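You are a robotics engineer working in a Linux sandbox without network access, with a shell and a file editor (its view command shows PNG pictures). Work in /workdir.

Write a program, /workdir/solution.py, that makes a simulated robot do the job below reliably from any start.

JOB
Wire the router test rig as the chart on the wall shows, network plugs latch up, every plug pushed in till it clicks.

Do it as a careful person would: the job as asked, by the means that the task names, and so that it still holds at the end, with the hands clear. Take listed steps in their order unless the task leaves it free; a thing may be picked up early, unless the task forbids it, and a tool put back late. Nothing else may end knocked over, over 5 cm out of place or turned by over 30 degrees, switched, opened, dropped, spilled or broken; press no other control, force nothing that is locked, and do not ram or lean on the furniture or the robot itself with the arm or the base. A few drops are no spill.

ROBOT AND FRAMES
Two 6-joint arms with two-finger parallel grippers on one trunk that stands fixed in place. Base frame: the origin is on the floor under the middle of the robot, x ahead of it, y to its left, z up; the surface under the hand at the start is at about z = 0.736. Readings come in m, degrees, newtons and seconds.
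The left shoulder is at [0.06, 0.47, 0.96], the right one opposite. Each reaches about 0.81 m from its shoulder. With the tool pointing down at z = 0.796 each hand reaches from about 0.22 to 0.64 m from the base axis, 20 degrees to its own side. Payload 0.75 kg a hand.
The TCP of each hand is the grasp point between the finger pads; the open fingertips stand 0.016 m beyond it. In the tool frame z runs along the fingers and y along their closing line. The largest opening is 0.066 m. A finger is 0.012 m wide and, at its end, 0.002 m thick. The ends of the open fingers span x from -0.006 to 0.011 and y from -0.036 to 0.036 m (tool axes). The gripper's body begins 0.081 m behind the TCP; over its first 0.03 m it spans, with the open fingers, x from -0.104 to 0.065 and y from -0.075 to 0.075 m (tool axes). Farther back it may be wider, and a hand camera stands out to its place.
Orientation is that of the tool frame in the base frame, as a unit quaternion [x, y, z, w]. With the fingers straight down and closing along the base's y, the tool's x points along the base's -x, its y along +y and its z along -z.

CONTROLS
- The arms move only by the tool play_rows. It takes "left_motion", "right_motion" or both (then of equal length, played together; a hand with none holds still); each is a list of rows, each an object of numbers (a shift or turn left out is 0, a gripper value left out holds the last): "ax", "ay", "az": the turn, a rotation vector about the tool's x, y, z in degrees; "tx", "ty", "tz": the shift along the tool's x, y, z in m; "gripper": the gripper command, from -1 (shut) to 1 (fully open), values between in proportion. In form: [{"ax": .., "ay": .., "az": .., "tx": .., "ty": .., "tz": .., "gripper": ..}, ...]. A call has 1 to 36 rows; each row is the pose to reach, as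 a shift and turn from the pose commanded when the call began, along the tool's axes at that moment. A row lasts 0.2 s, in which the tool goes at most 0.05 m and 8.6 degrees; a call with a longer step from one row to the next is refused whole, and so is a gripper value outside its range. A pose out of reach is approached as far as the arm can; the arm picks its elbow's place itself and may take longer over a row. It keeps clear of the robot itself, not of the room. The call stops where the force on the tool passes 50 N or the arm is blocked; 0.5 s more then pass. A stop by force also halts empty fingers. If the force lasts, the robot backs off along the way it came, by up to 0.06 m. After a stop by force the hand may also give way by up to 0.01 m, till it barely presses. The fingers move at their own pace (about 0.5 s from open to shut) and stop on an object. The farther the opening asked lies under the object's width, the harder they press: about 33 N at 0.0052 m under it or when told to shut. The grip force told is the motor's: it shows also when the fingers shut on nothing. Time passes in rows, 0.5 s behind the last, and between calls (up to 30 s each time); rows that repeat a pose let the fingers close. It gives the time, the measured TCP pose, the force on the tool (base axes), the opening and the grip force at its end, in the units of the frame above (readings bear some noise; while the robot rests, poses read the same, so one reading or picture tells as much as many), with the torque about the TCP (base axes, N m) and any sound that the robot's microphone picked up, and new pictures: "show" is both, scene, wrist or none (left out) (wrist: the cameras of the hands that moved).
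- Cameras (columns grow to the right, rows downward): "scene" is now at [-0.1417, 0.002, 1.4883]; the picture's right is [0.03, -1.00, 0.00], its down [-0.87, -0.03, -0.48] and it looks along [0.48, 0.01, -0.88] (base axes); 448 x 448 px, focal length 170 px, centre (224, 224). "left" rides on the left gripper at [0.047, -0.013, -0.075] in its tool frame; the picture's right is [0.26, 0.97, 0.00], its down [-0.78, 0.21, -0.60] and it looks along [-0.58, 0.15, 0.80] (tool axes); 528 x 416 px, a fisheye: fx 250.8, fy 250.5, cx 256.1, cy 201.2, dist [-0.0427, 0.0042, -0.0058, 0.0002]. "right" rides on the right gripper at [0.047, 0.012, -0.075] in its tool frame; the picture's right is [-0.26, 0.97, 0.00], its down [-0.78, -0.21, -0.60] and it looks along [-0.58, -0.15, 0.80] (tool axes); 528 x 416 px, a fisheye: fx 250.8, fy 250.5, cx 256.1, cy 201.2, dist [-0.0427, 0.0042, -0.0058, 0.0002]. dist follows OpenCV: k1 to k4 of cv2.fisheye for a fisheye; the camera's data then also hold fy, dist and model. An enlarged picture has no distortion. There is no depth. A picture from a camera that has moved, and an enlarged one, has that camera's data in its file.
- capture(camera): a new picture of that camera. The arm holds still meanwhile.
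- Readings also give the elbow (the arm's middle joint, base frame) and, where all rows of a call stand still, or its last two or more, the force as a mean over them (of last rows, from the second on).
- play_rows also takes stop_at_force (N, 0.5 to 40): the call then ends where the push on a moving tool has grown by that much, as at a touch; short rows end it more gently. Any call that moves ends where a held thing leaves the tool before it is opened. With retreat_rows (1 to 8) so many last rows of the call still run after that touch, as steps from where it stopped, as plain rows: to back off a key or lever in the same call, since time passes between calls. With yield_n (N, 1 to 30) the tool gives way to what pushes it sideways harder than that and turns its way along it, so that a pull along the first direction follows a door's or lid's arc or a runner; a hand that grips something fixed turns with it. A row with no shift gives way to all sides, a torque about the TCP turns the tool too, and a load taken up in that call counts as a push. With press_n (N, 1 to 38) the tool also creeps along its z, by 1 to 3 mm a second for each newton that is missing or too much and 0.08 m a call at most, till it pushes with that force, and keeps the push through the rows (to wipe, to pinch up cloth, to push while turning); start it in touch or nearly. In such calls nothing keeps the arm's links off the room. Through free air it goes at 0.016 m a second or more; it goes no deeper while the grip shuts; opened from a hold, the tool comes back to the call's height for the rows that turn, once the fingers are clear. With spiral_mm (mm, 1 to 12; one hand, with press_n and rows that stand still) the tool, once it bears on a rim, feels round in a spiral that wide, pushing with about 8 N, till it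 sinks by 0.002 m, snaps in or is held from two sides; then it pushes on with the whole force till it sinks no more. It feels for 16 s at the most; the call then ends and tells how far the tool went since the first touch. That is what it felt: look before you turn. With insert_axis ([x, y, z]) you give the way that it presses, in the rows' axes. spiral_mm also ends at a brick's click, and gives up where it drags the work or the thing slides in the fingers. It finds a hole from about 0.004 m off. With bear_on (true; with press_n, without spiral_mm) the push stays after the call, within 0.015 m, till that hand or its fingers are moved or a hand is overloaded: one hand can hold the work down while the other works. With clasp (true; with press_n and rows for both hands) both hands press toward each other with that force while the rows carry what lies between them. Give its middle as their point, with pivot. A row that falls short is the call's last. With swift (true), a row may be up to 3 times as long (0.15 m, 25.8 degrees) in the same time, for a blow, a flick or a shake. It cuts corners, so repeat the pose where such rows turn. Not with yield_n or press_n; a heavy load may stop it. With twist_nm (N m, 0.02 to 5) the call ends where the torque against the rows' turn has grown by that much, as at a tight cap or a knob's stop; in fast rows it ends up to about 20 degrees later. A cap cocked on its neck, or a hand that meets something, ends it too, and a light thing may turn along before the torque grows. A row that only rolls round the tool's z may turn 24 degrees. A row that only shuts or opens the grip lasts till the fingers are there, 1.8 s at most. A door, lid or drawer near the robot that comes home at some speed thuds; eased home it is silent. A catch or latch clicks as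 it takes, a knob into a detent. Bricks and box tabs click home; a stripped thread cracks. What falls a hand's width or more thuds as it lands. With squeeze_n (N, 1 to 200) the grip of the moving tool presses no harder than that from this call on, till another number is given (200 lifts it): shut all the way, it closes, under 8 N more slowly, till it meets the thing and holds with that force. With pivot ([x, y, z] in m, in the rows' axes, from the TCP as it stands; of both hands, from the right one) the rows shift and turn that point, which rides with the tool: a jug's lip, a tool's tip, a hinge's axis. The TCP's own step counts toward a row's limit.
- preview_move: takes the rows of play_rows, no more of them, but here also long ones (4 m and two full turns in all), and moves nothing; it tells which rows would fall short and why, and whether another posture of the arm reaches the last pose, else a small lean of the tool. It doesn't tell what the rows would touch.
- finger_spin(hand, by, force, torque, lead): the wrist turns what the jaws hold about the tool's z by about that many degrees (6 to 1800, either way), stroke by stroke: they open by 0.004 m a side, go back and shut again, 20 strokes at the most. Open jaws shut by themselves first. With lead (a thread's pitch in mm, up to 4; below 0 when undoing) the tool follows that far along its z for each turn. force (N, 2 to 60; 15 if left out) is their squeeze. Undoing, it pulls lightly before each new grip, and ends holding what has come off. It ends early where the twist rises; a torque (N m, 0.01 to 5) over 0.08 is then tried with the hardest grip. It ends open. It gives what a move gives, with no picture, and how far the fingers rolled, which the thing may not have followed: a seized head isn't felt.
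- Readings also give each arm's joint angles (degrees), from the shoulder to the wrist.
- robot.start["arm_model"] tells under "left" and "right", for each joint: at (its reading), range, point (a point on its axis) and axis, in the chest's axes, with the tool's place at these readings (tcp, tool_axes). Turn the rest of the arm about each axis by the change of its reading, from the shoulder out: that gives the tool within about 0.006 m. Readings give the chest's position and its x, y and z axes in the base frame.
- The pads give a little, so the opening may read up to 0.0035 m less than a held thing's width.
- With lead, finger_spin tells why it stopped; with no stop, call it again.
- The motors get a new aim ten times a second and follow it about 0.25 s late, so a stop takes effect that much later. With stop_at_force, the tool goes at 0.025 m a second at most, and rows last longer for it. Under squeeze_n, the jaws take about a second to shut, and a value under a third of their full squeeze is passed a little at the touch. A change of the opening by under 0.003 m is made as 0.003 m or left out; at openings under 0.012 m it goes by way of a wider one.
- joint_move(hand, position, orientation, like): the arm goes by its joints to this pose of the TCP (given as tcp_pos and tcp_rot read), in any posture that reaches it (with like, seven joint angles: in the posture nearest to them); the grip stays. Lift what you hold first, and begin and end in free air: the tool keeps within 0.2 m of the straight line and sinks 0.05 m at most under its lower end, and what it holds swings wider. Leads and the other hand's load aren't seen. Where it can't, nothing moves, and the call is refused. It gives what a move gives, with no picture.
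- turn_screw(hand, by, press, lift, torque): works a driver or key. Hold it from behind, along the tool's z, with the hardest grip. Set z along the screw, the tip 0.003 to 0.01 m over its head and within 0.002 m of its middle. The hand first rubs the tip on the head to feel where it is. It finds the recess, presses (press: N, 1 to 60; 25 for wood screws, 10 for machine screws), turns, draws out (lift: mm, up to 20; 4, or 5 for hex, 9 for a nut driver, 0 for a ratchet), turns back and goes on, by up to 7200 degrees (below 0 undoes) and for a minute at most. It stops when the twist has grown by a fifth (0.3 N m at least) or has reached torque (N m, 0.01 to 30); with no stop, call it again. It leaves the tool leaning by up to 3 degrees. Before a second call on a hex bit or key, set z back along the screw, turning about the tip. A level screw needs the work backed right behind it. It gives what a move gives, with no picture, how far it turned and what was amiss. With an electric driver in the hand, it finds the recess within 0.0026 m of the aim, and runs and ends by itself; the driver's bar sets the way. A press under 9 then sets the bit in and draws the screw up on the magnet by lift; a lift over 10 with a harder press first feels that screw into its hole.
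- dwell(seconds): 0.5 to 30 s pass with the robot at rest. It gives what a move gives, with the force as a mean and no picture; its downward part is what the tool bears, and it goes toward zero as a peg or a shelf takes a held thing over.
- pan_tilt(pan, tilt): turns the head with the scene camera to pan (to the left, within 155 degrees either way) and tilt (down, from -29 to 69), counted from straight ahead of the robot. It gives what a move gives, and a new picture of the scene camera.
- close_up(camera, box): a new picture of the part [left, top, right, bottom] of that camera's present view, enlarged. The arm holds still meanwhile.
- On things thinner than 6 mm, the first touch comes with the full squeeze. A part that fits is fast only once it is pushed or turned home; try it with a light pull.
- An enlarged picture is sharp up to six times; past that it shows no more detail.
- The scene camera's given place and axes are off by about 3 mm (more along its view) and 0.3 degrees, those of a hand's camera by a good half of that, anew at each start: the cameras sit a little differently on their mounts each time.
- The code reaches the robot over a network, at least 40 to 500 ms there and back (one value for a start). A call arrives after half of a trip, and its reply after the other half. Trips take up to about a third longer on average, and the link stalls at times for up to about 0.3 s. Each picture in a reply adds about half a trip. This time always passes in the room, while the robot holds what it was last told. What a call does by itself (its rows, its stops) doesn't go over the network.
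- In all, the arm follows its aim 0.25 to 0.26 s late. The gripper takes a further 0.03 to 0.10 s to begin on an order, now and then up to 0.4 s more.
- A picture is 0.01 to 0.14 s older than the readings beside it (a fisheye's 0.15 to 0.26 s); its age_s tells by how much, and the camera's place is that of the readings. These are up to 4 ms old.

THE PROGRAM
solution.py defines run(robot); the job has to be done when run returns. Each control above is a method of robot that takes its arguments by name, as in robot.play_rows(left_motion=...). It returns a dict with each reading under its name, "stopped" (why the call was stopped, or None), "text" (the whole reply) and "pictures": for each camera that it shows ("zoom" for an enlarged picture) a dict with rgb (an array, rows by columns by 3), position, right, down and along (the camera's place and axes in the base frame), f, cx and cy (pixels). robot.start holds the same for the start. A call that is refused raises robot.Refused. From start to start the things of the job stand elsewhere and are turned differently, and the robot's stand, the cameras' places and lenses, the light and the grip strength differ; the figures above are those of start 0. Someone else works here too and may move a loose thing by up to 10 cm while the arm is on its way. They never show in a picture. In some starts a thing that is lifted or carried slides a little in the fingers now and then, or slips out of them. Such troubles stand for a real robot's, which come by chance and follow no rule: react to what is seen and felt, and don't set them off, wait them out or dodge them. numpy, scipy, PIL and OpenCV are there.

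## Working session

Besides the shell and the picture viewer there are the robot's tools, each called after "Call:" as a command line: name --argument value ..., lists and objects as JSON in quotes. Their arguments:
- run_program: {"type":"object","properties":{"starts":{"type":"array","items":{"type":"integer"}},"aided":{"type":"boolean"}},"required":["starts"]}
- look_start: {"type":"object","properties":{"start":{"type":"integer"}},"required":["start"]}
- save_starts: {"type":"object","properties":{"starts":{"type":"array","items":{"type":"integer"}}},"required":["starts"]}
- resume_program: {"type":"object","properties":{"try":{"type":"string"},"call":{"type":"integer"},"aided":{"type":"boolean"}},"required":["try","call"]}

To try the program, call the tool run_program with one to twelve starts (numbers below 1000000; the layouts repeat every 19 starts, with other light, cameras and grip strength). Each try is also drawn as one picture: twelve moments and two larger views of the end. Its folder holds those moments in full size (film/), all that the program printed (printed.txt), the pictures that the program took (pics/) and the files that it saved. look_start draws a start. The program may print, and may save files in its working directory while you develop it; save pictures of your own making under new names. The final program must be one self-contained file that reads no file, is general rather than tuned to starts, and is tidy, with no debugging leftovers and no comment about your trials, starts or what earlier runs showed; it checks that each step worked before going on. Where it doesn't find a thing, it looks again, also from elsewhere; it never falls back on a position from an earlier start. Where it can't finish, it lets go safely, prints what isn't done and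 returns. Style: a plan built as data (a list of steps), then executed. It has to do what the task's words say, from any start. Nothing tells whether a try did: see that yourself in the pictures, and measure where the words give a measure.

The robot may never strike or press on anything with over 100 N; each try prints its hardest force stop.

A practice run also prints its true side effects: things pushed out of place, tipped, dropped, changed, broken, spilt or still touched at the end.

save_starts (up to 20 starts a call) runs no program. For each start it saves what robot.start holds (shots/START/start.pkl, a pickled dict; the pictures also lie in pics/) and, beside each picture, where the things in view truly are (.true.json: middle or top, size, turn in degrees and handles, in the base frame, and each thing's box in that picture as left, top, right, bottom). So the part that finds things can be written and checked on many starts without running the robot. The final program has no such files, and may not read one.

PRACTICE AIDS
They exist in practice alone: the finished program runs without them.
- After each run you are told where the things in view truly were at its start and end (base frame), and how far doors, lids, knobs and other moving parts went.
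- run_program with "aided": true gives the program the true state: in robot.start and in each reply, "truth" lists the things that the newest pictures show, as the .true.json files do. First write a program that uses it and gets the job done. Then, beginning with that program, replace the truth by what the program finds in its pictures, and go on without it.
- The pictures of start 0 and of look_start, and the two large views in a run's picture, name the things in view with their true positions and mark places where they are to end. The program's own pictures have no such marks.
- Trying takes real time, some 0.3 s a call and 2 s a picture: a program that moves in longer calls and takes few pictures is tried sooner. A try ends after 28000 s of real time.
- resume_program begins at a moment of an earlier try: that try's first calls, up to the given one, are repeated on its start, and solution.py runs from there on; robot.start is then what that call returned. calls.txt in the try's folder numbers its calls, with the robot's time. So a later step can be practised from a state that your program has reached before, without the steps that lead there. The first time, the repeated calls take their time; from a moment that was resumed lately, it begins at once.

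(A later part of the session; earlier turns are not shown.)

```bash
cd /workdir && cat src/i_plan.py
```

```text
# ---------------------------------------------------------------- where the fingers have room

TILTS = np.radians([12, 18, 25, 32, 40])
SKEWS = np.radians([0, -18, 18, -34, 34])
EASY_TILT = np.radians(23)
BITE = 5.7 * MM
TRAVEL_HEIGHT = 85 * MM
HOVER = 28 * MM
CABLE_OPENING = 15 * MM


def gripper_points(opening):
    """Points on the edges of the fingers and of the gripper's body, in the tool's frame."""
    fingers = [[across * (6 + 0.315 * up), side * (opening / 2 / MM + min(2 + 0.42 * up, 28)), 16 - up]
               for up in range(0, 75, 6) for across in (-1, 0, 1) for side in (-1, 1)]
    rail = itertools.product((-22, 22), range(-75, 76, 15), (-81,))
    camera = itertools.product((40, 67), (-25, 0, 25), (-72, -100))
    bracket = itertools.product((-104, -70), (-22, 0, 22), (-98, -140))
    return MM * np.array([*fingers, *rail, *camera, *bracket])


def clearance(points, filled=()):
    """The least distance from these points to the devices and to the plugs in the filled sockets."""
    boxes = [([0, device.right - 2 * MM, -1], [0.2, device.left + 2 * MM, device.height]) for device in DEVICES]
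    boxes += [(socket.centre - [45 * MM, 7 * MM, 8 * MM], socket.centre + [0, 7 * MM, 7 * MM]) for socket in filled]
    low, high = np.moveaxis(np.array(boxes), 1, 0)
    out = np.maximum(low - points[:, None], points[:, None] - high)
    return (np.linalg.norm(np.maximum(out, 0), axis=-1) + np.minimum(out.max(-1), 0)).min()


def seated_pose(socket):
    return IDENTITY.shifted(socket.centre + SHAPES[socket.kind].head * X)


def above(tool):
    """The pose, clear of the devices, from which the tool comes down to this one."""
    return Pose(tool.R, np.array([min(tool.p[0], -65 * MM), tool.p[1], TRAVEL_HEIGHT]))


def fingertip_depth(tilt):
    """How far the fingertips reach below the TCP."""
    return 16 * MM * np.cos(tilt) + 6.2 * MM * np.sin(tilt)


def on_bench(tool, opening):
    """The tool moved up or down between its fingers till the lower fingertip just meets the bench."""
    up = Z - tool.R[2, 1] * tool.R[:, 1]
    return tool.shifted(-tool(gripper_points(opening))[:, 2].min() / up[2] * up)


def crowding(clutter, tool, opening):
    """How much clutter the fingers would come down on, or close on."""
    points, weights = clutter
    tips = Pose(turn(np.arctan2(-tool.R[0, 1], tool.R[1, 1]) * Z), tool(16 * MM * Z))
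    ahead, aside, up = tips.local(points).T
    inside = (ramp(ahead, 11 * MM, 8 * MM) * ramp(ahead + 0.35 * up, -13 * MM, -9 * MM)
              * ramp(np.abs(aside), opening / 2 + 6 * MM, opening / 2 + 3 * MM))
    return float(weights @ inside)


def lying_over(clutter, plug):
    """How much clutter lies on or hangs over the front of a plug."""
    points, weights = clutter
    ahead, aside, _ = plug.pose.local(points).T
    return float(weights @ ((ahead > -18 * MM) & (ahead < 2 * MM) & (np.abs(aside) < plug.shape.width / 2 + 3 * MM)))


def covering(connection, places):
    """How far a lead, once it is plugged in, will bar the fingers from these places on the bench; up to 1."""
    left, right = (socket.y for socket in connection.sockets)
    angles, depth = np.linspace(0, np.pi, 50), 0.62 * CABLES[connection.colour] * MM - (left - right) / 2
    loop = np.c_[-32 * MM - depth * np.sin(angles), (left + right) / 2 + (left - right) / 2 * np.cos(angles)]
    bodies = list(itertools.product(np.linspace(-32 * MM, 0, 5), (left, right)))
    raised = 1 - 0.6 * (connection.colour == "black") * ramp(places[..., 0], -0.08, -0.12)
    return np.maximum(raised * ramp(KDTree(loop).query(places[..., :2])[0], 26 * MM, 10 * MM),
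                      ramp(KDTree(bodies).query(places[..., :2])[0], 36 * MM, 24 * MM))


def landing(connection, socket):
    """The sockets under which a stiff network lead pushes its loose plug when the other goes into this socket."""
    left, right = connection.sockets
    return {other for other in SOCKETS if socket.kind == "network" and right.y < other.y < left.y and abs(other.y - socket.y) < 0.1}


@dataclass(frozen=True)
class Hold:
    """A way to take a plug. The pads meet it `grip` behind its tip; as they shut they turn it by `skew`."""
    hand: Hand
    tilt: float
    grip: float
    skew: float = 0.0
    opening: float = 24 * MM
    back_out: bool = False

    @property
    def stance(self):
        return self.hand, self.tilt, self.skew

    def tool(self, pose, floor=0.0):
        """The tool's pose for taking a plug at this pose, with the fingertips as low as floor."""
        yaw, depth = yaw_of(pose) + self.skew, fingertip_depth(self.tilt)
        place = pose(-self.grip * X) * [1, 1, 0] - (depth - BITE) * np.tan(self.tilt) * heading(yaw)
        return Pose(tool_axes(yaw, self.tilt), place + (floor + depth) * Z)

    def carrying(self, pose):
        """The tool's pose when the plug in its fingers has this pose."""
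        return replace(self, skew=0.0).tool(pose, pose.p[2] - BITE)


# ---------------------------------------------------------------- planning

@dataclass
class Lead:
    """Two plugs that belong together, and how sure that is."""
    plugs: tuple
    margin: float = np.inf


@dataclass
class Step:
    """One move of a plug on its way to a socket.

    "plug in" takes it there, and "push home" finishes that where it was left in the mouth. "hand over",
    "turn over" and "unplug" lay it down at `place` for another hold, "lay aside" to make way for another
    lead. "tug" takes its cable at `place` and draws the plug into the open by `pull`.
    """
    action: str
    plug: Plug
    socket: Socket
    hold: Hold
    cost: float
    place: Pose = None
    pull: np.ndarray = None


class Planner:
    """Decides which plug goes where, by which hand and in which order."""

    def __init__(self, hands, connections):
        self.hands, self.connections = hands, connections
        self.bench = self.clutter = None
        self.filled, self.taken = [], []
        self.mates, self.holds, self.bench_strains, self.socket_strains = {}, {}, {}, {}

    def socket_strain(self, hold, socket):
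        key = hold.hand, hold.tilt, hold.grip, socket
        if key not in self.socket_strains:
            tool = hold.carrying(seated_pose(socket))
            tightness = (8 - clearance(tool(gripper_points(24 * MM))) / MM) / 5.5
            self.socket_strains[key] = max(tightness, hold.hand.strain([above(tool), tool.shifted(6 * MM * X)]))
        return self.socket_strains[key]

    def bench_strain(self, hold, plug):
        key = hold.stance, plug
        if key not in self.bench_strains:
            tool = hold.tool(plug.pose)
            self.bench_strains[key] = hold.hand.strain([above(tool), tool])
        return self.bench_strains[key]

    def has_room(self, tool, opening):
        points = tool(gripper_points(opening))
        return clearance(np.vstack([points, points + HOVER / 2 * Z, points + HOVER * Z]), self.filled) > 2 * MM

    def in_the_open(self, pose, shape):
        """Whether a plug at this pose lies well on the part of the bench that is seen and reached."""
        ends = pose([[0, 0, 0], [-shape.length, 0, 0]])
        return bool((ends[:, 0] < -25 * MM).all() and (np.abs(ends[:, 1] - 0.03) < 0.33).all()
                    and not self.bench.at(self.bench.hidden, ends - 10 * MM * X).any())

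    def has_slack(self, plug, place, behind=0.0):
        """Whether the cable stays slack when its point so far behind the plug is brought to this place."""
        mate = self.mates[plug]
        return not mate.socket or np.linalg.norm(place - mate.collar) < 0.78 * (CABLES[plug.colour] * MM - behind)

    def count(self, socket, *actions):
        """How often steps of these kinds were taken for a socket."""
        return sum(taken.socket == socket and taken.action in actions for taken in self.taken)

    def connection_of(self, socket):
        return next(connection for connection in self.connections if socket in connection.sockets)

    def unfinished(self, besides):
        return [connection for connection in self.connections
                if besides not in connection.sockets and not set(connection.sockets) <= set(self.filled)]

    def priced(self, step):
        """The step, made dearer by each time that the like of it was taken for its socket before."""
        alike = [taken for taken in self.taken if (taken.action, taken.socket) == (step.action, step.socket)]
        return replace(step, cost=step.cost + sum(2.0 + 1.5 * (taken.hold.stance == step.hold.stance) for taken in alike))

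    def bench_holds(self, plug):
        """The ways that there is room to take a loose plug: rows of cost and hold, the best first."""
        shape, clutter, found = plug.shape, self.clutter.around(plug, within=0.07), []
        covered = lying_over(clutter, plug) > 0.3
        for tilt, skew, back in itertools.product(TILTS, SKEWS, np.array([0, 2.5, 4.5]) * MM):
            hold = Hold(None, tilt, shape.grip + back, skew, back_out=covered)
            tool, span = hold.tool(plug.pose), shape.width / np.cos(skew) + 14 * MM * abs(np.tan(skew))
            options = [(6 * crowding(clutter, tool, span + play) + 40 * (14 * MM - play), span + play)
                       for play in np.array([14, 10, 7]) * MM if self.has_room(tool, span + play)]
            if options:
                cost, opening = min(options)
                cost += covered + 2 * abs(tilt - EASY_TILT) + 3 * abs(skew) + 100 * back
                found += [(cost, replace(hold, hand=hand, opening=opening)) for hand in self.hands]
        return sorted(found, key=lambda row: row[0])

    def socket_holds(self, socket, grip):
        """The ways to hold a plug that sits in a socket: rows of cost and hold, the best first."""
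        holds = [Hold(hand, tilt, grip) for hand in self.hands for tilt in TILTS]
        found = [(self.socket_strain(hold, socket) ** 2 + 2 * abs(hold.tilt - EASY_TILT), hold)
                 for hold in holds if self.socket_strain(hold, socket) < 1]
        return sorted(found, key=lambda row: row[0])

    def take(self, plug, socket):
        """The cheapest step that takes a loose plug in the fingers toward a socket."""
        best = Step("plug in", plug, socket, None, 50.0)
        for cost, hold in self.holds[plug]:
            if cost < best.cost and self.bench_strain(hold, plug) < 1:
                cost, strain = cost + self.bench_strain(hold, plug) ** 2, self.socket_strain(hold, socket)
                step = (Step("plug in", plug, socket, hold, cost + strain ** 2) if strain < 1
                        else Step("hand over", plug, socket, hold, cost + 3))
                best = min(best, self.priced(step), key=lambda step: step.cost)
        return best

    def tug(self, plug, socket):
        """The cheapest step that draws a plug into the open by its cable, or None."""
        cable = cable_from(self.bench, self.clutter.costs[plug.colour], plug, 100 if plug.score else 160)
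        clutter, points = self.clutter.around(plug, cable), self.bench.places(cable, 2.5 * MM)
        raised = self.clutter.hanging[self.clutter.hanging[:, 2] > 12 * MM]
        pulled = [taken.pull for taken in self.taken if taken.action == "tug" and taken.socket == socket]
        easy, options = Hold(None, EASY_TILT, plug.shape.grip), []
        for index in range(2, len(points) - 2, 2):
            ahead = points[index - 2] - points[index + 2]
            place, behind = lying(points[index], ahead), (index + 1) * CABLE_STEP * MM
            cost = 6 * crowding(clutter, Hold(None, TILTS[0], 0.0).tool(place), CABLE_OPENING) + 15 * behind
            if cost > 5 or self.bench.at(self.bench.hidden, [place.p, place.p - 12 * MM * X]).any():
                continue
            for swerve, length in itertools.product(np.radians(np.arange(-120, 121, 30)), (0.03, 0.05, 0.07, 0.1)):
                pull = -length * heading(yaw_of(place) + swerve)
                way = unit((plug.middle - place.p - 0.5 * pull) * [1, 1, 0])
                end = lying(place.p + pull + (behind + plug.shape.length) * way, way)
                if (self.in_the_open(end, plug.shape) and self.has_slack(plug, place.p + pull, behind)
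                        and not self.bench.at(self.bench.hidden, [place.p + pull - 12 * MM * X])[0]):
                    passing = sum((np.linalg.norm((raised - place.p - share * pull)[:, :2], axis=1) < 16 * MM).any()
                                  for share in (0.25, 0.5, 0.75, 1))
                    again = sum(np.linalg.norm(pull - other) < 0.03 for other in pulled)
                    options.append((cost + 6 * crowding(clutter, easy.tool(end), 28 * MM) + 2 * passing + again + 8 * length
                                    + 0.6 * abs(swerve) + 0.4 * abs(yaw_of(end)) + 6 * abs(end.p[1] - socket.y), place, pull))
        for cost, place, pull in sorted(options, key=lambda option: option[0])[:60]:
            for tilt, hand, skew in itertools.product(TILTS[:3], self.hands, (0.0, np.pi)):
                hold = Hold(hand, tilt, 0.0, skew, CABLE_OPENING)
                tools = [hold.tool(place), hold.tool(place).shifted(pull)]
                if (abs(wrap(yaw_of(place) + skew)) < 1.8 and all(self.has_room(tool, CABLE_OPENING) for tool in tools)
                        and hand.strain([above(tools[0]), *tools]) < 1):
                    return self.priced(Step("tug", plug, socket, hold, cost + 2.6, place, pull))
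        return None

    def in_socket(self, action, plug, grip, cost):
        """The cheapest step of this kind for a plug that sits in a socket, or None."""
        steps = [self.priced(Step(action, plug, plug.socket, hold, cost + own)) for own, hold in self.socket_holds(plug.socket, grip)]
        return min(steps, key=lambda step: step.cost, default=None)

    def fetch(self, step):
        """The step itself or, where that is cheaper, a tug at its cable or a fresh start with the whole lead."""
        options, mate = [step], self.mates[step.plug]
        if step.cost > 4.5:
            options.append(self.tug(step.plug, step.socket))
        if step.cost > 14 and mate.socket:
            options.append(self.in_socket("unplug", mate, mate.shape.grip + 2 * MM, 14 + 4 * self.count(mate.socket, "unplug")))
        return min(filter(None, options), key=lambda option: option.cost)

    def mend(self, plug, lead):
        """The step that a plug in a socket still needs, or None."""
        partner, = set(self.connection_of(plug.socket).sockets) - {plug.socket}
        astray = lead.margin > 10 and self.mates[plug].socket != (partner if partner in self.filled else None)
        if plug.home and not astray:
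            return None
        pushes = self.count(plug.socket, "push home", "unplug") % 4
        action = "unplug" if astray or pushes == 3 else "push home"
        return self.in_socket(action, plug, plug.shape.neck if action == "push home" and pushes else plug.shape.grip + 2 * MM, -20)

    def assign(self, colour, leads):
        """Shares out the sockets among the leads of a colour: rows of lead, connection and steps."""
        own = [lead for lead in leads if lead.plugs[0].colour == colour]
        wanted = [connection for connection in self.connections if connection.colour == colour]
        options = []
        for chosen in itertools.permutations(wanted, len(own)):
            for ways in itertools.product((1, -1), repeat=len(own)):
                rows = [(lead, connection, list(zip(lead.plugs[::way], connection.sockets)))
                        for lead, connection, way in zip(own, chosen, ways)]
                if all(plug.socket == (socket if socket in self.filled else None) for _, _, ends in rows for plug, socket in ends):
                    options.append([(lead, connection, [self.take(*end) for end in ends if not end[0].socket])
                                    for lead, connection, ends in rows])

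        def effort(steps):
            """Short ways are best, and a lead whose ends needn't cross."""
            crossed = len(steps) == 2 and (steps[0].plug.pose.local(steps[1].plug.collar)[1]
                                           > steps[1].plug.pose.local(steps[0].plug.collar)[1])
            return (sum(min(step.cost, 8) + 60 * np.sum((step.plug.pose.p - step.socket.centre) ** 2) for step in steps)
                    + crossed * (1 if colour == "black" else 5))

        return min(options, key=lambda rows: sum(effort(steps) for _, _, steps in rows), default=[])

    def blocking(self, connection):
        """How many other leads would have no clear place for their second plug once this one is in."""
        def blocked(other, filled):
            firsts = [socket for socket in other.sockets if socket in filled] or other.sockets
            return all(landing(other, socket) & filled for socket in firsts)

        return sum(blocked(other, {*self.filled, *connection.sockets}) > blocked(other, {*self.filled})
                   for other in self.unfinished(connection.sockets[0]))

    def delay(self, lead, connection):
        """Reasons to leave a lead for later: it is in doubt, or would be in the way of others."""
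        cost = 12 * self.blocking(connection) + 3 * sum(covering(connection, plug.pinch) for plug in self.holds if plug not in lead.plugs)
        if any(plug.socket for plug in lead.plugs):
            cost += 1.5 * max(0.0, 8 - lead.margin) - 8
        return cost + sum(10 * max(0.0, 0.8 - plug.score) for plug in lead.plugs if plug.score)

    def stranding(self, step):
        """How awkwardly the lead's other plug would come to lie if this one went in first."""
        mate, socket = self.mates[step.plug], step.socket
        if mate.socket or step.plug.socket:
            return 0.0
        cost = 2 * len(landing(self.connection_of(socket), socket) & set(self.filled))
        if CABLES[mate.colour] > 250:
            passed = (mate.pinch[1] - socket.y) * (mate.pinch[1] - step.plug.pinch[1]) < 0
            return cost + 2.5 * max(passed, ramp(abs(mate.pinch[1] - socket.y), 30 * MM, 12 * MM))
        tip = seated_pose(socket)(step.plug.pose.local(mate.pose.p))
        return cost + 40 * max(0.0, tip[0] + 5 * MM) + 80 * max(0.0, -0.29 - tip[1])

    def make_way(self, first, takes):
        """The steps that lay aside the plugs over which the lead of the first step will hang."""
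        connection, steps = self.connection_of(first.socket), []
        for take in takes:
            if (take.socket not in connection.sockets and take.cost < 7 and self.count(take.socket, "lay aside") < 2
                    and covering(connection, take.plug.pinch) > 0.6):
                step = replace(take, action="lay aside")
                place = self.free_place(step)
                if place and covering(connection, place(-step.plug.shape.grip * X)) < 0.3:
                    steps.append(step)
        return steps

    def plan(self, bench, leads):
        """The steps that can be taken now, the most pressing first."""
        self.mates = {plug: mate for lead in leads for plug, mate in (lead.plugs, lead.plugs[::-1])}
        self.bench, self.clutter, self.bench_strains = bench, Clutter(bench, self.mates), {}
        self.filled = [plug.socket for plug in self.mates if plug.socket]
        self.holds = {plug: self.bench_holds(plug) if plug.score else [] for plug in self.mates if not plug.socket}
        plan, takes = [self.mend(plug, lead) for lead in leads for plug in lead.plugs if plug.socket], []
        for colour in COLOURS:
            for lead, connection, steps in self.assign(colour, leads):
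                takes += steps
                steps = [self.fetch(step) for step in steps]
                shared = self.delay(lead, connection) + 0.3 * sum(min(step.cost, 8) for step in steps)
                plan += [replace(step, cost=0.7 * step.cost + self.stranding(step) + shared) for step in steps]
        plan = sorted((step for step in plan if step and step.hold), key=lambda step: step.cost)
        return self.make_way(plan[0], takes) + plan if plan and plan[0].action == "plug in" else plan

    def free_place(self, step):
        """An open place to lay the plug down, from where a hand can take it on to its socket; or None."""
        plug, shape, mate = step.plug, step.plug.shape, self.mates[step.plug]
        x, y, yaws = (axis.ravel() for axis in np.mgrid[-0.19:-0.035:0.01, -0.28:0.3:0.005, -0.6:0.61:0.3])
        tips, ways = np.c_[x, y, np.full(len(x), BITE)], np.c_[np.cos(yaws), np.sin(yaws), np.zeros(len(x))]
        bodies = tips - np.linspace(5 * MM, 38 * MM, 6)[:, None, None] * ways
        room = KDTree(self.clutter.around(plug)[0][:, :2]).query(bodies[..., :2])[0].min(0)
        pinches = tips - shape.grip * ways
        costs = 250 * np.maximum(0, 19 * MM - room) + 0.5 * np.abs(yaws)
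        costs += sum(3 * covering(other, pinches) for other in self.unfinished(step.socket))
        costs += sum(1.5 * (np.linalg.norm(tips - taken.place.p, axis=1) < 25 * MM) for taken in self.taken
                     if taken.socket == step.socket and taken.place and taken.action != "tug")
        costs += 3 * ((pinches[:, 1] - mate.pinch[1]) * (plug.pinch[1] - mate.pinch[1]) < 0)
        to_here, to_socket = {"lay aside": (20, 2), "unplug": (5, 0)}.get(step.action, (5, 7.5))
        costs += to_here * np.linalg.norm(pinches - plug.pinch + 0.08 * X * bool(plug.socket), axis=1)
        costs += to_socket * np.linalg.norm(tips - step.socket.centre, axis=1)
        onward = [hold for _, hold in self.socket_holds(step.socket, shape.grip + 2.5 * MM)] + [step.hold] * (step.action == "lay aside")
        for index in np.argsort(costs)[:2500]:
            pose = lying(tips[index], ways[index])
            tool = step.hold.carrying(pose)
            if (self.in_the_open(pose, shape) and self.has_slack(plug, pose(-shape.length * X)) and self.has_room(tool, 28 * MM)
                    and step.hold.hand.strain([tool]) < 0.95
                    and any(hold.hand.strain([above(hold.tool(pose)), hold.tool(pose)]) < 0.8 for hold in onward)):
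                return pose
        return None
```

```bash
cd /workdir && cat src/j_work.py
```

```text
# ---------------------------------------------------------------- looking from close by

def behind_near_finger(hand):
    """Tells which points the finger on the camera's side hides."""
    tool, gap = hand.pose, hand.gap

    def hidden(points):
        local = tool.local(points)
        return (-hand.side * local[:, 1] > gap / 2 - 2 * MM) & (local[:, 0] < 12 * MM) | inside_devices(points)

    return hidden


def inside_devices(points):
    return within_devices(points, 0.5 * MM)


def sight_mouth(view, socket, side):
    """Where an empty socket's mouth shows in a hand's view, judged by the part that no finger hides; or None."""
    step, reach = 0.15 * MM, 4 * MM
    size, centre = np.array([10, 10]) * MM, socket.centre
    if socket.kind == "network":
        size, centre = np.array([10, 13]) * MM, centre + side * 3.8 * MM * Y
    template = blur(drawn_front(grid(centre, -Y, -Z, size, step), step), 1.2)
    score, place = match(log_grey(view.sample(grid(centre, -Y, -Z, size + 2 * reach, step))[0]), template)
    print(f"      socket {score:.2f} {-step * place * 1000}")  # DEV
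    return socket.centre - step * np.array([0, *place]) if score > 0.62 else None


def sight_seat(view, socket):
    """The pose of the plug that sits in a socket or droops from its mouth, or None."""
    expected = seated_pose(socket).shifted(-3.6 * MM * X)
    for spans in ([6 * MM, 2.4 * MM, 0, 0, 0, 0], [8.4 * MM, 2.4 * MM, 3.6 * MM, 0, 0.21, 0.07]):
        pose, share = find_plug(view, SHAPES[socket.kind], expected, spans,
                                np.array([0, 0, 0.3 * MM, 0.02, 0.02, 0.02]) + spans, inside_devices)
        dev("seat", None, view, pose, share, socket)  # DEV
        if share > 0.55 and pose.p[0] > 0 and np.abs(pose.p - socket.centre)[1:].max() < 4 * MM:
            return pose
    return None


def shows_latch(view, pose):
    """Whether a network plug at this pose shows its pale latch on top."""
    spots = pose(MM * np.array([[[-17.5, 0, 6.6], [-27, 0, 6.1], [-17.5, 4.3, 6.1], [-17.5, -4.3, 6.1]]]))
    colours = view.sample(spots, blur(view.rgb, 1.5))[0][0] + 4
    hues = colours / colours.sum(1, keepdims=True)
    print(f"      latch {np.linalg.norm(hues[0] - np.median(hues[1:], 0)):.2f}")  # DEV
    return np.linalg.norm(hues[0] - np.median(hues[1:], 0)) > 0.06


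# ---------------------------------------------------------------- handling one plug

PUSHES = ((34, 3), (34, 6), (38, 5))  # force in N, width of the feeling spiral in mm
SPOTTINGS = (  # searches for a plug on the bench: how far raised, how far rolled, spans
    (0, 0, [7 * MM, 7 * MM, 0, 0, 0, 0.14]), (4 * MM, 0, [8 * MM, 8 * MM, 0, 0.35, 0.14, 0.14]),
    (MM, np.pi / 2, [7 * MM, 7 * MM, 0, 0.35, 0, 0.14]))
TURN_OVERS = np.radians([50, -50, -50, 50, 50, 50])
SIGHTING_GAP = 18 * MM
TOUCH = 3.5 * MM


class Handling:
    """One hand at work on one step. `held` is the plug's pose in the tool's frame."""

    def __init__(self, step, planner):
        self.step, self.planner = step, planner
        self.hold, self.hand, self.shape = step.hold, step.hold.hand, step.plug.shape
        self.held = self.mouth = None
        self.clicked = self.pressed = False

    @property
    def pose(self):
        return self.hand.pose @ self.held

    def tool_for(self, pose):
        return pose @ self.held.inverse()

    def check_grip(self):
        least = 4 * MM if self.hold.grip == self.shape.neck else self.shape.width - 3.2 * MM
        if not least < self.hand.gap < self.shape.width + (1.3 if self.shape.latch else 0.3) * MM:
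            raise Trouble(f"the fingers stand {self.hand.gap / MM:.1f} mm apart, so they don't hold the plug")

    def spot(self, expected):
        """Finds the plug on the bench from close above; it may lie askew, on a cable or on its side."""
        view, rolls = self.hand.look_closely(expected(-0.02 * X), 0.04), self.shape.latch
        doubt, (pose, share) = np.array([10 * MM, 10 * MM, 1.5 * MM, 0.01 + 0.2 * rolls, 0.06, 0.2]), (expected, 0.0)
        for up, roll, spans in SPOTTINGS[:2 + rolls]:
            if share < 0.8:
                start = expected @ about_grip(self.shape, np.array([0, 0, up, roll, 0, 0]))
                found = find_plug(view, self.shape, start, np.multiply(spans, [1, 1, 1, rolls, 1, 1]), doubt)
                pose, share = found if found[1] > share + 0.15 else (pose, share)
        dev("spot", self.hand, view, pose, share)  # DEV
        if share < 0.4:
            raise Trouble("the plug isn't where it was seen")
        return pose

    def gauge(self):
        """Measures how the plug sits in the fingers; gives the view."""
        self.check_grip()
        view = self.hand.look_closely(self.pose(-0.012 * X), 0.03)
        doubt = np.array([2 * MM, MM, MM, 0.03 + 0.05 * self.shape.latch, 0.05, 0.03])
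        for spans in np.array([[2.4 * MM, 0, 1.2 * MM, 0, 0.07, 0], [10 * MM, 0, 10 * MM, 0, 0.42, 0.07]]):
            spans = spans if abs(self.held.R[1, 1]) > 0.7 else spans[[0, 2, 1, 3, 5, 4]]
            pose, share = find_plug(view, self.shape, self.pose, spans, doubt + spans, behind_near_finger(self.hand))
            dev("gauge", self.hand, view, pose, share)  # DEV
            if share > 0.5:
                self.held = self.hand.pose.inverse() @ pose
                return view
        raise Trouble("the plug can't be made out in the fingers")

    def hover(self, tool, opening):
        self.hand.go(above(tool), tool.shifted(HOVER * Z), opening=opening)
        self.hand.settle(tool.shifted(HOVER * Z), 4 * MM)

    def come_down(self, tool, touch=TOUCH):
        """Lowers the open fingers to this pose, so that they just bear on the bench, and shuts them."""
        hand, ready = self.hand, tool.shifted(HOVER / 2 * Z)
        hand.go(ready, opening=self.hold.opening)
        hand.settle(ready, 1.6 * MM)
        hand.go(tool.shifted(-touch * Z), step=4 * MM, free=False)
        print(f"      low {(hand.pose.p - tool.p) * 1000} force {hand.reading('wrist_force')}")  # DEV
        if hand.pose.p[2] > tool.p[2] + 3.5 * MM:
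            raise Trouble("the fingers came down on something")
        hand.grip(0)
        print(f"      shut {(hand.pose.p - tool.p) * 1000} gap {hand.gap * 1000:.1f}")  # DEV

    def square_to(self, pose):
        """The tool's pose for taking a plug from the bench, rolled like the plug as far as there is room."""
        hold, tool = self.hold, self.hold.tool(pose)
        axis = lying(pose(-hold.grip * X), pose.R[:, 0])
        lean = np.clip(wrap(4 * roll_of(pose)) / 4, -0.45, 0.45) * self.shape.latch
        for share in (1.0, 0.5) if abs(lean) > 0.05 else ():
            rolled = on_bench(axis.nudged(np.r_[0, 0, 0, share * lean * axis.R[:, 0]]) @ axis.inverse() @ tool, hold.opening)
            if self.planner.has_room(rolled, hold.opening) and self.hand.strain([rolled]) < 1.15:
                return rolled
        return tool

    def take_from_bench(self):
        hand, hold = self.hand, self.hold
        self.hover(hold.tool(self.step.plug.pose), max(hold.opening, min(32 * MM, hold.opening + 8 * MM)))
        pose = self.spot(self.step.plug.pose)
        tool = self.square_to(pose)
        self.come_down(tool)
        grip = hold.grip + (tool.p - hand.pose.p) @ pose.R[:, 0]
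        level = Pose(turn((roll_of(pose) - wrap(4 * roll_of(pose)) / 4) * X), self.shape.height / 2 * Z)
        self.held = replace(hold, grip=grip, skew=0.0).tool(level).inverse() @ level
        self.check_grip()
        if hold.back_out:
            hand.go(hand.pose.shifted(3 * MM * Z - 25 * MM * heading(yaw_of(self.pose))), step=8 * MM)
        hand.go(hand.pose.shifted(25 * MM * Z - 6 * MM * X), step=8 * MM)
        view = self.gauge()
        if self.shape.latch and (abs(roll_of(self.pose)) > 1 or not shows_latch(view, self.pose)):
            self.step.action = "turn over"
            raise Trouble("the plug isn't latch up")

    def take_in_socket(self):
        hand, socket = self.hand, self.step.socket
        self.hover(self.hold.carrying(seated_pose(socket)), 30 * MM)
        self.mouth = socket.centre
        pose = sight_seat(hand.look_closely(socket.centre - 15 * MM * X, 0.035), socket)
        if pose is None:
            raise Trouble("the plug isn't in the socket")
        self.come_down(self.hold.tool(pose, pose(-self.hold.grip * X)[2] - 8 * MM), touch=0.0)
        self.held = hand.pose.inverse() @ pose
        self.check_grip()
        hand.go(self.tool_for(IDENTITY.shifted(pose.p)), free=False)

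    def tug(self):
        hand, pull, tool = self.hand, self.step.pull, self.hold.tool(self.step.place)
        self.hover(tool, self.hold.opening)
        self.come_down(tool)
        if not 0.5 * MM < hand.gap < 6.5 * MM:
            raise Trouble("the fingers don't hold the cable")
        hand.go(tool.shifted(8 * MM * Z), tool.shifted(pull + 8 * MM * Z), tool.shifted(pull + 2 * MM * Z), step=8 * MM)

    def carry(self, pose):
        tool = self.tool_for(pose)
        self.hand.go(above(self.hand.pose), above(tool), tool, step=18 * MM)

    def back_off(self):
        """Draws the plug straight out of the mouth."""
        for _ in range(3):
            if self.mouth is not None and self.pose.p[0] > -9 * MM:
                with suppress(Trouble):
                    self.hand.go(self.hand.pose.shifted(-(self.pose.p[0] + 15 * MM) * X), step=4 * MM, free=False)

    def insert(self):
        """Leads the plug into its socket and presses it, till it clicks or at least sticks in the mouth."""
        hand, socket = self.hand, self.step.socket
        self.carry(IDENTITY.shifted(socket.centre - (SIGHTING_GAP + 2 * MM) * X))
        for attempt in range(3):
            if attempt:
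                self.back_off()
                self.gauge()
            hand.go(self.tool_for(IDENTITY.shifted(socket.centre - SIGHTING_GAP * X)), step=5 * MM)
            seen = sight_mouth(self.gauge(), socket, hand.side)
            home = self.tool_for(seated_pose(socket))
            print(f"      held {self.held.p * 1000} room {clearance(home(gripper_points(self.shape.width))) * 1000:.1f}")  # DEV
            if clearance(home(gripper_points(self.shape.width))) < 0.8 * MM or hand.strain([home]) > 1.25:
                raise Trouble("the plug sits badly in the fingers")
            self.mouth = socket.centre if seen is None else seen
            for depth in (-12, -8, -5, -2, 1, 3):
                hand.go(self.tool_for(IDENTITY.shifted(self.mouth + depth * MM * X)), free=depth < 0)
            self.press()
            if self.clicked:
                return
        if self.pose.p[0] < 4 * MM:
            raise Trouble("the plug doesn't go in")

    def press(self):
        """Pushes the plug in, feeling for the mouth, and listens for its click."""
        for push, spiral in PUSHES:
            before = self.pose.p - self.mouth  # DEV
            reply = self.hand.play([self.hand.aim] * 5, press_n=push, spiral_mm=spiral, insert_axis=(X @ self.hand.pose.R).tolist())
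            print(f"      press {before * 1000} -> {(self.pose.p - self.mouth) * 1000} {reply.get('heard')} {str(reply['stopped'])[28:70]}")  # DEV
            self.clicked = "snap" in str(reply.get("heard")) and self.pose.p[0] > self.shape.head - 4 * MM
            if self.clicked or self.pose.p[0] < 4 * MM:
                return
            self.check_grip()
            self.pressed |= bool(reply["stopped"])

    def put_down(self):
        """Lays the plug on an open place, or else where it lay before. One that isn't latch up is tipped over."""
        hand, step = self.hand, self.step
        self.back_off()
        place = self.planner.free_place(step)
        step.place = place or lying(step.plug.pose.p * [1, 1, 0] + BITE * Z - 0.05 * X * bool(step.plug.socket), step.plug.pose.R[:, 0])
        roll = roll_of(self.pose) - wrap(4 * roll_of(self.pose)) / 4
        if step.action == "turn over":
            roll += TURN_OVERS[self.planner.count(step.socket, "turn over") % len(TURN_OVERS)]
        laid = step.place @ Pose(turn(roll * X), np.zeros(3))
        self.carry(laid.shifted(20 * MM * Z))
        tool = self.tool_for(laid)
        lowest = tool(gripper_points(self.shape.width))[:, 2].min()
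        hand.go(tool.shifted(max(0.0, -lowest) * Z), step=5 * MM, free=False)

    def let_go(self):
        self.hand.grip(max(self.hand.gap, 5 * MM) + 11 * MM)
        self.held = None

    def give_up(self):
        """Lays down whatever the hand still holds."""
        if self.held is not None and self.hand.gap > 2 * MM and self.hand.pose.p[2] > 25 * MM:
            with suppress(Trouble):
                self.put_down()
        if self.hand.gap < self.hold.opening - 3 * MM:
            self.let_go()


ROUTINES = {
    "plug in": (Handling.take_from_bench, Handling.insert, Handling.let_go),
    "hand over": (Handling.take_from_bench, Handling.put_down, Handling.let_go),
    "lay aside": (Handling.take_from_bench, Handling.put_down, Handling.let_go),
    "tug": (Handling.tug, Handling.let_go),
    "push home": (Handling.take_in_socket, Handling.press, Handling.let_go),
    "unplug": (Handling.take_in_socket, Handling.put_down, Handling.let_go),
}
```

```bash
cd /workdir && cat src/k_job.py src/z_dev.py; cat ed.py lg.py op.py dl.py mkexp.py
```

```text
# ---------------------------------------------------------------- the job

HEAD_POSES = ((5, 52), (-8, 56), (18, 48))
CALIBRATION_POSES = (  # place in mm, y toward the hand's own side; heading and tilt in degrees
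    (-130, 200, 120, -10, 25), (-120, 70, 110, -25, 20), (-130, 80, 90, 25, 35), (-110, 250, 80, -35, 15),
    (-130, 150, 65, 10, 10), (-80, 200, 55, 0, 22), (-70, 120, 55, 0, 25), (-70, 60, 55, 0, 28))
MOST_MOVES = 32


class Job:
    """What is known of the bench, and the steps of the work."""

    def __init__(self, robot):
        self.link = Link(robot)
        chest = np.array(robot.start["chest position"])
        self.calibration = Calibration({name: Chain(robot.start["arm_model"][name], chest) for name in HANDS}, IDENTITY)
        self.hands = [Hand(self.link, name, self.calibration) for name in HANDS]
        self.scene = self.rig = self.marks = self.bench = self.planner = None
        self.connections, self.plugs, self.leads, self.bonds = [], [], [], {}

    def turn_head(self, pan, tilt):
        self.scene = View(self.link.call("pan_tilt", pan=pan, tilt=tilt)["pictures"]["scene"])

    def zoom(self, point, half_width):
        """An enlarged picture of the head camera round a point of the base frame."""
        half = max(38, round(half_width / self.scene.pose.local(point)[2] * self.scene.focal[0]))
        middle = np.clip(self.scene.project(point), half, len(self.scene.rgb) - half).astype(int)
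        box = [*(middle - half).tolist(), *(middle + half).tolist()]
        return View(self.link.call("close_up", camera="scene", box=box)["pictures"]["zoom"])

    def rig_views(self, points, half_width):
        views = [self.zoom(self.rig(point), half_width) for point in points]
        return [view.seen_from(self.rig.inverse() @ view.pose) for view in views]

    def clear_view(self):
        for hand in self.hands:
            hand.swing_to_rest()

    def locate_rig(self):
        for pan, tilt in HEAD_POSES:
            self.turn_head(pan, tilt)
            views = [self.zoom(np.array([0.42, y, 0.75]), 0.19) for y in (0.33, 0.05, -0.23)]
            self.rig = find_rig(views)
            if self.rig:
                self.calibration.first_rig = self.rig
                self.marks = rig_marks([view.seen_from(self.rig.inverse() @ view.pose) for view in views])
                return
        raise Trouble("the rig can't be found")

    def read_chart(self):
        for half_width in (0.22, 0.19, 0.27):
            self.connections = read_chart(self.rig_views([CHART_MIDDLE + y * Y for y in (0.15, -0.15)], half_width)) or []
            if self.connections:
                self.planner = Planner(self.hands, self.connections)
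                return
        raise Trouble("the chart can't be read")

    def calibrate(self, hand):
        """Shows the rig to a hand's camera from several sides; the near ones come once the hand's place is known."""
        miss, shots = np.inf, self.calibration.shots[hand.name]
        for shift in (0, 20, 40):
            for x, y, z, yaw, tilt in CALIBRATION_POSES:
                axes = tool_axes(np.radians(yaw * hand.side), np.radians(tilt))
                poses = (Pose(axes, np.array([x, (y + out) * hand.side, z]) * MM) for out in range(shift, 130, 30))
                pose = next((pose for pose in poses if hand.strain([pose]) < 1.1), None)
                if pose is None or (x > -100 and miss > 0.004):
                    continue
                hand.go(pose)
                view = hand.look()
                rough, _ = fit_view(view, agreeing_sightings(view, self.marks))
                _, sightings = fit_view(view, sight_marks(rough, self.marks, 5 * MM))
                if len(sightings) >= 4:
                    self.calibration.add(hand.name, hand.q, view.picture, sightings)
                    miss = self.calibration.refit()
            print(f"   {hand.name} {len(shots)} shots, miss {miss * 250:.2f}")  # DEV
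            if miss <= 0.004 and len(shots) >= 6:
                return
        raise Trouble(f"the {hand.name} camera doesn't make out the rig")

    def calibrate_hands(self):
        for hand in self.hands:
            self.calibrate(hand)
            self.withdraw(hand)

    def withdraw(self, hand):
        """Takes a hand straight up from its work and on to its place of rest."""
        rest = self.calibration.rig.inverse() @ hand.rest
        for _ in range(3):
            with suppress(Trouble):
                tool = hand.pose
                if np.linalg.norm(tool.p - rest.p) > 0.05:
                    lifted = tool.shifted(max(0.0, 70 * MM - tool.p[2]) * Z - 6 * MM * X * (tool.p[2] > 30 * MM))
                    hand.go(lifted, step=10 * MM)
                    hand.go(above(lifted).shifted(40 * MM * Z), rest.shifted(-30 * MM * Z), step=40 * MM)
                break
        hand.swing_to_rest()

    def survey(self):
        """Looks over the bench with the head camera and sorts the plugs into leads."""
        self.bench = Bench(self.rig_views([[-0.11, y, 0] for y in (0.3, 0.02, -0.26)], 0.175))
        self.leads = []
        for colour in COLOURS:
            count = sum(connection.colour == colour for connection in self.connections)
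            seated = [plug for plug in self.plugs if plug.colour == colour and plug.socket]
            missing = 2 * count - len(seated)
            loose = self.bench.loose_plugs(colour, missing + 2 * (count > 1), seated) if missing else []
            plugs = seated + [self.recognise(plug) for plug in loose]
            margins = {(*plugs, None)[:2]: np.inf} if plugs else {}
            if plugs and count > 1:
                margins = pair_up(self.bench, plugs, count, self.bonds)
                self.bonds = {frozenset(pair): max(min(margin / 2, 14.0), self.bonds.get(frozenset(pair), 0.0))
                              for pair, margin in margins.items() if None not in pair}
            self.leads += [Lead((plug, mate or guess_mate(self.bench, plug)), margin) for (plug, mate), margin in margins.items()]
        self.plugs = [plug for lead in self.leads for plug in lead.plugs]
        for plug, connection in itertools.product(self.plugs, self.connections):
            for socket in set(connection.sockets) - {other.socket for other in self.plugs}:
                if plug.colour == connection.colour and not plug.socket and self.bench.hangs_in(plug, socket):
                    plug.pose, plug.socket = seated_pose(socket), socket
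        dev_survey(self)  # DEV

    def recognise(self, plug):
        """The plug of the last look that this one is, brought up to date; else this one."""
        for known in self.plugs:
            if (known.colour == plug.colour and not known.socket and np.linalg.norm(known.middle - plug.middle) < 5 * MM
                    and known.pose.R[:, 0] @ plug.pose.R[:, 0] > 0.9):
                known.pose, known.score = plug.pose, plug.score
                return known
        return plug

    def inspect(self, hand, plug, socket, clicked, pressed=False):
        """Looks at the socket under the hand and notes how the plug sits in it.

        A plug that gave no click counts as home only if it was pressed hard and is seen at its full depth.
        """
        view = hand.look_closely(socket.centre - 15 * MM * X, 0.035)
        pose = sight_seat(view, socket)
        if pose:
            short = plug.shape.head - pose.p[0]
            plug.home = (clicked and short < 2 * MM) or (pressed and short < 0.7 * MM)
        else:
            plug.home = clicked and sight_mouth(view, socket, hand.side) is None
        plug.socket = socket if pose or plug.home else None
        plug.pose = seated_pose(socket) if plug.home else pose or plug.pose
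        if not plug.home:
            print(f"   the plug is {'not fully' if plug.socket else 'not'} in {socket.name}")

    def execute(self, step):
        work, hand = Handling(step, self.planner), step.hold.hand
        try:
            for move in ROUTINES[step.action]:
                move(work)
        except Trouble as trouble:
            print(f"   {trouble}")
            work.give_up()
        self.planner.taken.append(step)
        if step.place and step.action != "tug":
            step.plug.pose, step.plug.socket, step.plug.home = step.place, None, False
        elif work.mouth is not None:
            with suppress(Trouble):
                hand.go(hand.pose.shifted(22 * MM * Z - 5 * MM * X), step=10 * MM)
            self.inspect(hand, step.plug, step.socket, work.clicked, work.pressed and step.action == "push home")
        self.withdraw(hand)

    def check_all(self):
        """Looks at each plug in its socket from close by."""
        holds = {plug: self.planner.socket_holds(plug.socket, plug.shape.neck)[0][1] for plug in self.plugs if plug.home}
        for hand in self.hands:
            for plug in sorted((plug for plug in holds if holds[plug].hand is hand), key=lambda plug: -hand.side * plug.socket.y):
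                tool = holds[plug].carrying(plug.pose).shifted(HOVER * Z + 10 * MM * X)
                with suppress(Trouble):
                    hand.go(above(tool), tool, opening=30 * MM)
                    self.inspect(hand, plug, plug.socket, True)
            self.withdraw(hand)

    def all_home(self):
        return sum(plug.home for plug in self.plugs) == 2 * len(self.connections)

    def wire(self):
        """Looks, plans and takes the plan's first step, till all plugs are home."""
        vain_looks = 0
        for _ in range(MOST_MOVES):
            self.survey()
            plan = self.planner.plan(self.bench, self.leads)
            if plan:
                step, vain_looks = plan[0], 0
                print(f"{step.action}: {step.plug.colour} plug, {step.socket.name}, {step.hold.hand.name} hand")
                dev_plan(plan)  # DEV
                pops = self.link.sounds.count("pop") + (step.action == "unplug")
                self.execute(step)
                if self.link.sounds.count("pop") > pops:
                    self.check_all()
            elif self.all_home():
                self.check_all()
                if self.all_home():
                    return
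            elif vain_looks < len(HEAD_POSES):
                vain_looks += 1
                self.turn_head(*HEAD_POSES[vain_looks % len(HEAD_POSES)])
            else:
                raise Trouble("no loose plug can be found and taken")
        raise Trouble("too many moves have failed")

    def report(self):
        home = {plug.socket for plug in self.plugs if plug.home}
        for connection in self.connections:
            print(f"{'Done' if set(connection.sockets) <= home else 'Not done'}: {connection}")
        if not self.connections:
            print("Not done: no lead is plugged in")


def run(robot):
    job = Job(robot)
    plan = [job.clear_view, job.locate_rig, job.read_chart, job.calibrate_hands, job.wire]
    plan.insert(4, lambda: dev_resume(job))  # DEV
    try:
        for stage in plan:
            stage()
    except Trouble as trouble:
        print(f"Stopped: {trouble}")
        for hand in job.hands:
            with suppress(Trouble):
                job.withdraw(hand) if job.rig else hand.swing_to_rest()
    job.report()

import pickle, sys, time, traceback
from PIL import Image
np.set_printoptions(precision=1, suppress=True, linewidth=200)
def fmt(T): return f'{(T.p*1000).round(1)} {Rotation.from_matrix(T.R).as_euler("ZYX",degrees=True).round(1)}'
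LOG = open('log.txt', 'w'); _print = print; DEV = {'n': 0, 'pics': [], 'surveys': [], 'notes': []}
def print(*a):
    s = ' '.join(map(str, a)); _print(f"[{DEV['n']}] {s}", file=LOG, flush=True)
    if s.startswith(('Stopped', 'Not done')) or (s.startswith('   the') or s.startswith('   !')): _print(f"[{DEV['n']}] {s.strip()[:110]}")
_call = Link.call
def _logged(self, control, **k):
    r = _call(self, control, **k); DEV['n'] += 1
    if r.get('heard') and 'press_n' not in k: print('      heard', r['heard'])
    if r.get('stopped') and 'press_n' not in k: print('      stop', r['stopped'])
    return r
Link.call = _logged
def slim(p): return {**{k: v for k, v in p.items() if k not in ('truth', 'rgb')}, 'png': cv2.imencode('.png', np.asarray(p['rgb'], np.uint8))[1]}
def dev(tag, h, v, pose, share, socket=None):
    print(f'      {tag} {fmt(pose.shifted(-seated_pose(socket).p) if socket else pose)} share {share:.2f}', f'gap {h.gap*1000:.1f}' if h else SOCKETS.index(socket))
    DEV['pics'].append((f"{DEV['n']} {tag} {share:.2f}", socket.kind if socket else DEV['kind'], slim(v.picture), (v.pose.R, v.pose.p), h and (h.name, h.pose.R, h.pose.p), h and h.gap, (pose.R, pose.p)))
def dev_survey(job):
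    C = job.calibration; pickle.dump((job.link.robot.start['arm_model'], C.values, C.first_rig.R, C.first_rig.p), open('cal.pkl', 'wb'))
    B = job.bench; im = np.ascontiguousarray(np.clip(B.rgb * 1.2, 0, 255).astype(np.uint8))
    for k, lead in enumerate(job.leads):
        for p in lead.plugs:
            if p:
                a, b = B.cells(p.pose.p), B.cells(p.collar); cv2.arrowedLine(im, tuple(map(int, b)), tuple(map(int, a)), (255, 0, 255), 1, cv2.LINE_AA, tipLength=0.2)
                cv2.putText(im, (f'{"abcdef"[k]}' if p.colour == 'black' else '') + ('' if p.socket else f'{p.score:.2f}'[1:]), (int(a[0]) - 10, int(a[1]) - 4), 0, 0.4, (255, 0, 0), 1)
    cv2.putText(im, f"{DEV['n']} " + ' '.join(f'{l.margin:.0f}' for l in job.leads if l.margin < 1e9), (130, 378), 0, 0.7, (0, 255, 255), 2)
    Image.fromarray(im).save(f"survey_{len(DEV['surveys']):02d}.jpg", quality=88)
    DEV['surveys'].append((DEV['n'], [(slim(v.picture), v.pose.R, v.pose.p) for v in B.views], [(p.colour, p.pose.R, p.pose.p, p.score, p.socket and SOCKETS.index(p.socket)) for p in job.plugs], [([p and job.plugs.index(p) for p in l.plugs], l.margin) for l in job.leads]))
    print('   survey', [round(l.margin) for l in job.leads if l.margin < 1e9], sum(p is None for l in job.leads for p in l.plugs), 'unseen')
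def dev_plan(plan):
    s = plan[0]; DEV['kind'] = kind_of(s.plug.colour); print(f'      at {fmt(s.plug.pose)} tilt {np.degrees(s.hold.tilt):.0f} skew {np.degrees(s.hold.skew):.0f} grip {s.hold.grip*1000:.0f} open {s.hold.opening*1000:.0f}', [(SOCKETS.index(t.socket), t.action[0], round(float(t.cost), 1)) for t in plan], *([fmt(s.place), s.pull * 1000] if s.action == 'tug' else []), 'back out' * s.hold.back_out)
def dev_resume(job):
    for k, home in DEV_SEATED:
        c = next(c.colour for c in job.connections if SOCKETS[k] in c.sockets); job.plugs.append(Plug(c, seated_pose(SOCKETS[k]), 1.0, SOCKETS[k], home))
def dev_follow(h, start, path, ways):
    DEV['notes'].append((DEV['n'], h.name, start, path[-1], h.q, h.aim, h.bias.copy(), ways[-1], len(path)))
_run = run
def run(robot):
    t0 = time.time()
    try: _run(robot)
    except Exception: print('   !', traceback.format_exc()[-100:]); print(traceback.format_exc()); raise
    finally:
        pickle.dump(DEV['notes'], open('notes.pkl', 'wb')); pickle.dump(DEV['pics'], open('pics.pkl', 'wb')); pickle.dump(DEV['surveys'], open('surveys.pkl', 'wb')); _print(f"{len(DEV['surveys']) - 1} moves, {time.time() - t0:.0f} s")
def sub(f,a,b):
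    f='/workdir/src/'+[n for n in __import__('os').listdir('/workdir/src') if n.startswith(f+'_')][0]
    s=open(f).read(); assert s.count(a)==1,(f,s.count(a),a); open(f,'w').write(s.replace(a,b))
def between(f,a,b,new):
    import os
    s=open('/workdir/src/'+[n for n in os.listdir('/workdir/src') if n.startswith(f+'_')][0]).read(); i=s.index(a); j=s.index(b,i) if b else len(s); sub(f,s[i:j],new)
"""lg.py RUN [from to]: compact log; with a range, full lines"""
import sys,glob,re
for d in sorted(glob.glob(f'runs/{sys.argv[1]}*')):
    L=open(d+'/log.txt').read().split('\n'); print('==',d)
    if len(sys.argv)>2:
        for l in L:
            m=re.match(r'\[(\d+)\]',l)
            if m and int(sys.argv[2])<=int(m[1])<=int(sys.argv[3]): print(re.sub(r' +',' ',l)[:190])
        continue
    k=-1; out=[]
    for l in L:
        m=re.match(r'\[(\d+)\] (plug in|hand over|tug|lay aside|unplug|push home): (\w+) plug, (.*), (\w)\w+ hand',l)
        if 'survey' in l: k+=1
        if m: out.append(f'{k}@{m[1]}:{m[2].split()[0]} {m[3][:3]} {m[4][-9:].replace(" ","")} {m[5]}')
        elif re.match(r'\[\d+\]    the',l): out[-1]+=' !'+l.split('   the')[1][:28]
    print(' | '.join(out))
"""offline planner: op.py RUN k [k..]"""
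from dl import *
np.set_printoptions(precision=1,suppress=True)
def fmt(T): return f'{(T.p*1000).round(1)} {Rotation.from_matrix(T.R).as_euler("ZYX",degrees=True).round(1)}'
def dev_survey(job): pass
import dl; dl.dev_survey=dev_survey
class R: start=pickle.load(open('shots/0/start.pkl','rb')); Refused=KeyError
def load(run,k):
    d=glob.glob(f'runs/{run}*')[0]; S=pickle.load(open(d+'/surveys.pkl','rb')); job=Job(R)
    try: _,job.calibration.values,r,p=pickle.load(open(d+'/cal.pkl','rb')); job.calibration.first_rig=Pose(r,p)
    except FileNotFoundError: job.calibration.first_rig=rig_of(int(d.split('start')[1])%19)
    job.connections=[Connection(c,(SOCKETS[a],SOCKETS[b])) for c,a,b in [('yellow',4,10),('black',8,9),('black',1,6),('black',5,7),('green',12,13),('blue',0,2)]]
    job.planner=Planner(job.hands,job.connections); n,V,P=S[k][:3]
    job.plugs=[Plug(c,Pose(r,t),s,None if so is None else SOCKETS[so],so is not None) for c,r,t,s,so in P]
    job.bonds={frozenset(job.plugs[i] for i in l):min(m/2,14) for l,m in S[k][3] if None not in l and m<1e9}
    job.rig_views=lambda *a: [View(fat(p),Pose(r,t)) for p,r,t in V]
    return job
if __name__=='__main__':
  ims=[]
  for k in map(int,sys.argv[2:]):
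    job=load(sys.argv[1],k); t0=time.time(); job.survey(); t1=time.time(); plan=job.planner.plan(job.bench,job.leads); print(k,'time',round(t1-t0,1),round(time.time()-t1,1),[round(l.margin) for l in job.leads if l.margin<1e9])
    B=job.bench; im=u8(B.rgb,1.2)
    for q in job.planner.clutter.hanging: cv2.circle(im,tuple(map(int,B.cells(q*[1,1,0]+B.LEVEL*Z))),1,(255,255,255),-1)
    for s in plan[:4]:
        print('  ',s.action,s.plug.colour,SOCKETS.index(s.socket),s.hold.hand.name,round(np.degrees(s.hold.tilt)),round(np.degrees(s.hold.skew)),round(s.hold.grip*1000),round(s.hold.opening*1000),s.hold.back_out,round(float(s.cost),1),fmt(s.plug.pose),round(float(s.plug.score),2))
        cv2.putText(im,f'{SOCKETS.index(s.socket)}{s.action[0]}',tuple(map(int,B.cells(s.plug.pose.p))),0,0.45,(255,0,0),1)
        if s.action=='tug': cv2.arrowedLine(im,tuple(map(int,B.cells(s.place.p))),tuple(map(int,B.cells(s.place.p+s.pull))),(255,0,255),1,cv2.LINE_AA)
        if s.action in ('hand over','lay aside'): T=job.planner.free_place(s); cv2.arrowedLine(im,tuple(map(int,B.cells(T(-0.04*X)))),tuple(map(int,B.cells(T.p))),(0,255,255),1,cv2.LINE_AA)
    ims.append(im[30:410,110:860])
  mont(ims,'tmp/a.png',2,1.1)
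import glob,json,pickle,sys,time
from PIL import Image
from mont import mont
for _f in sorted(glob.glob('/workdir/src/[a-y]_*.py')): exec(compile(open(_f).read(),_f,'exec'))
np.set_printoptions(precision=4,suppress=True,linewidth=220)
def loadpic(f):
    p={k:(np.array(v) if isinstance(v,list) else v) for k,v in json.load(open(f[:-4]+'.json')).items()}
    p['rgb']=np.array(Image.open(f).convert('RGB')); return p
def survey(i):
    d=glob.glob(f'/workdir/runs/00[456]_start{i}')[0]
    return [View(loadpic(f'{d}/pics/00{k}_zoom.png')) for k in (4,5,6,7)]
def truth0(i): return json.load(open(f'/workdir/shots/{i}/pics/000_scene.true.json'))['things']
def u8(a,g=1): return np.ascontiguousarray(np.clip(a*g,0,255).astype(np.uint8))
def rig_of(i): return Pose(*pickle.load(open('/workdir/tmp/rigs.pkl','rb'))[i])
def bench_views(i):
    rig=rig_of(i); return [v.seen_from(rig.inverse()@v.pose) for v in survey(i)[1:]]
def fat(p): return {**p,'rgb':cv2.imdecode(p['png'],-1)} if 'png' in p else p
def dev(*a): pass
"""mkexp.py RUN body.py : dev build + calibration of RUN + body (defines exp(job))"""
import sys,subprocess,base64,glob
subprocess.run(['./build.sh'])
d=glob.glob(f'runs/{sys.argv[1]}*')[0]
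s=f'''
import base64
def run(robot):
    model, values, r, p = pickle.loads(base64.b64decode({base64.b64encode(open(d+"/cal.pkl","rb").read())!r}))
    robot.start['arm_model'] = model
    if 'clock' not in robot.start: robot.start.update(robot.dwell(seconds=0.5))
    job = Job(robot); job.calibration.values = values; job.calibration.first_rig = job.rig = Pose(r, p); DEV['kind'] = 'power'
    try: exp(job)
    finally: pickle.dump(DEV['pics'], open('pics.pkl', 'wb'))
'''
open('solution.py','a').write(s+open(sys.argv[2]).read())
```

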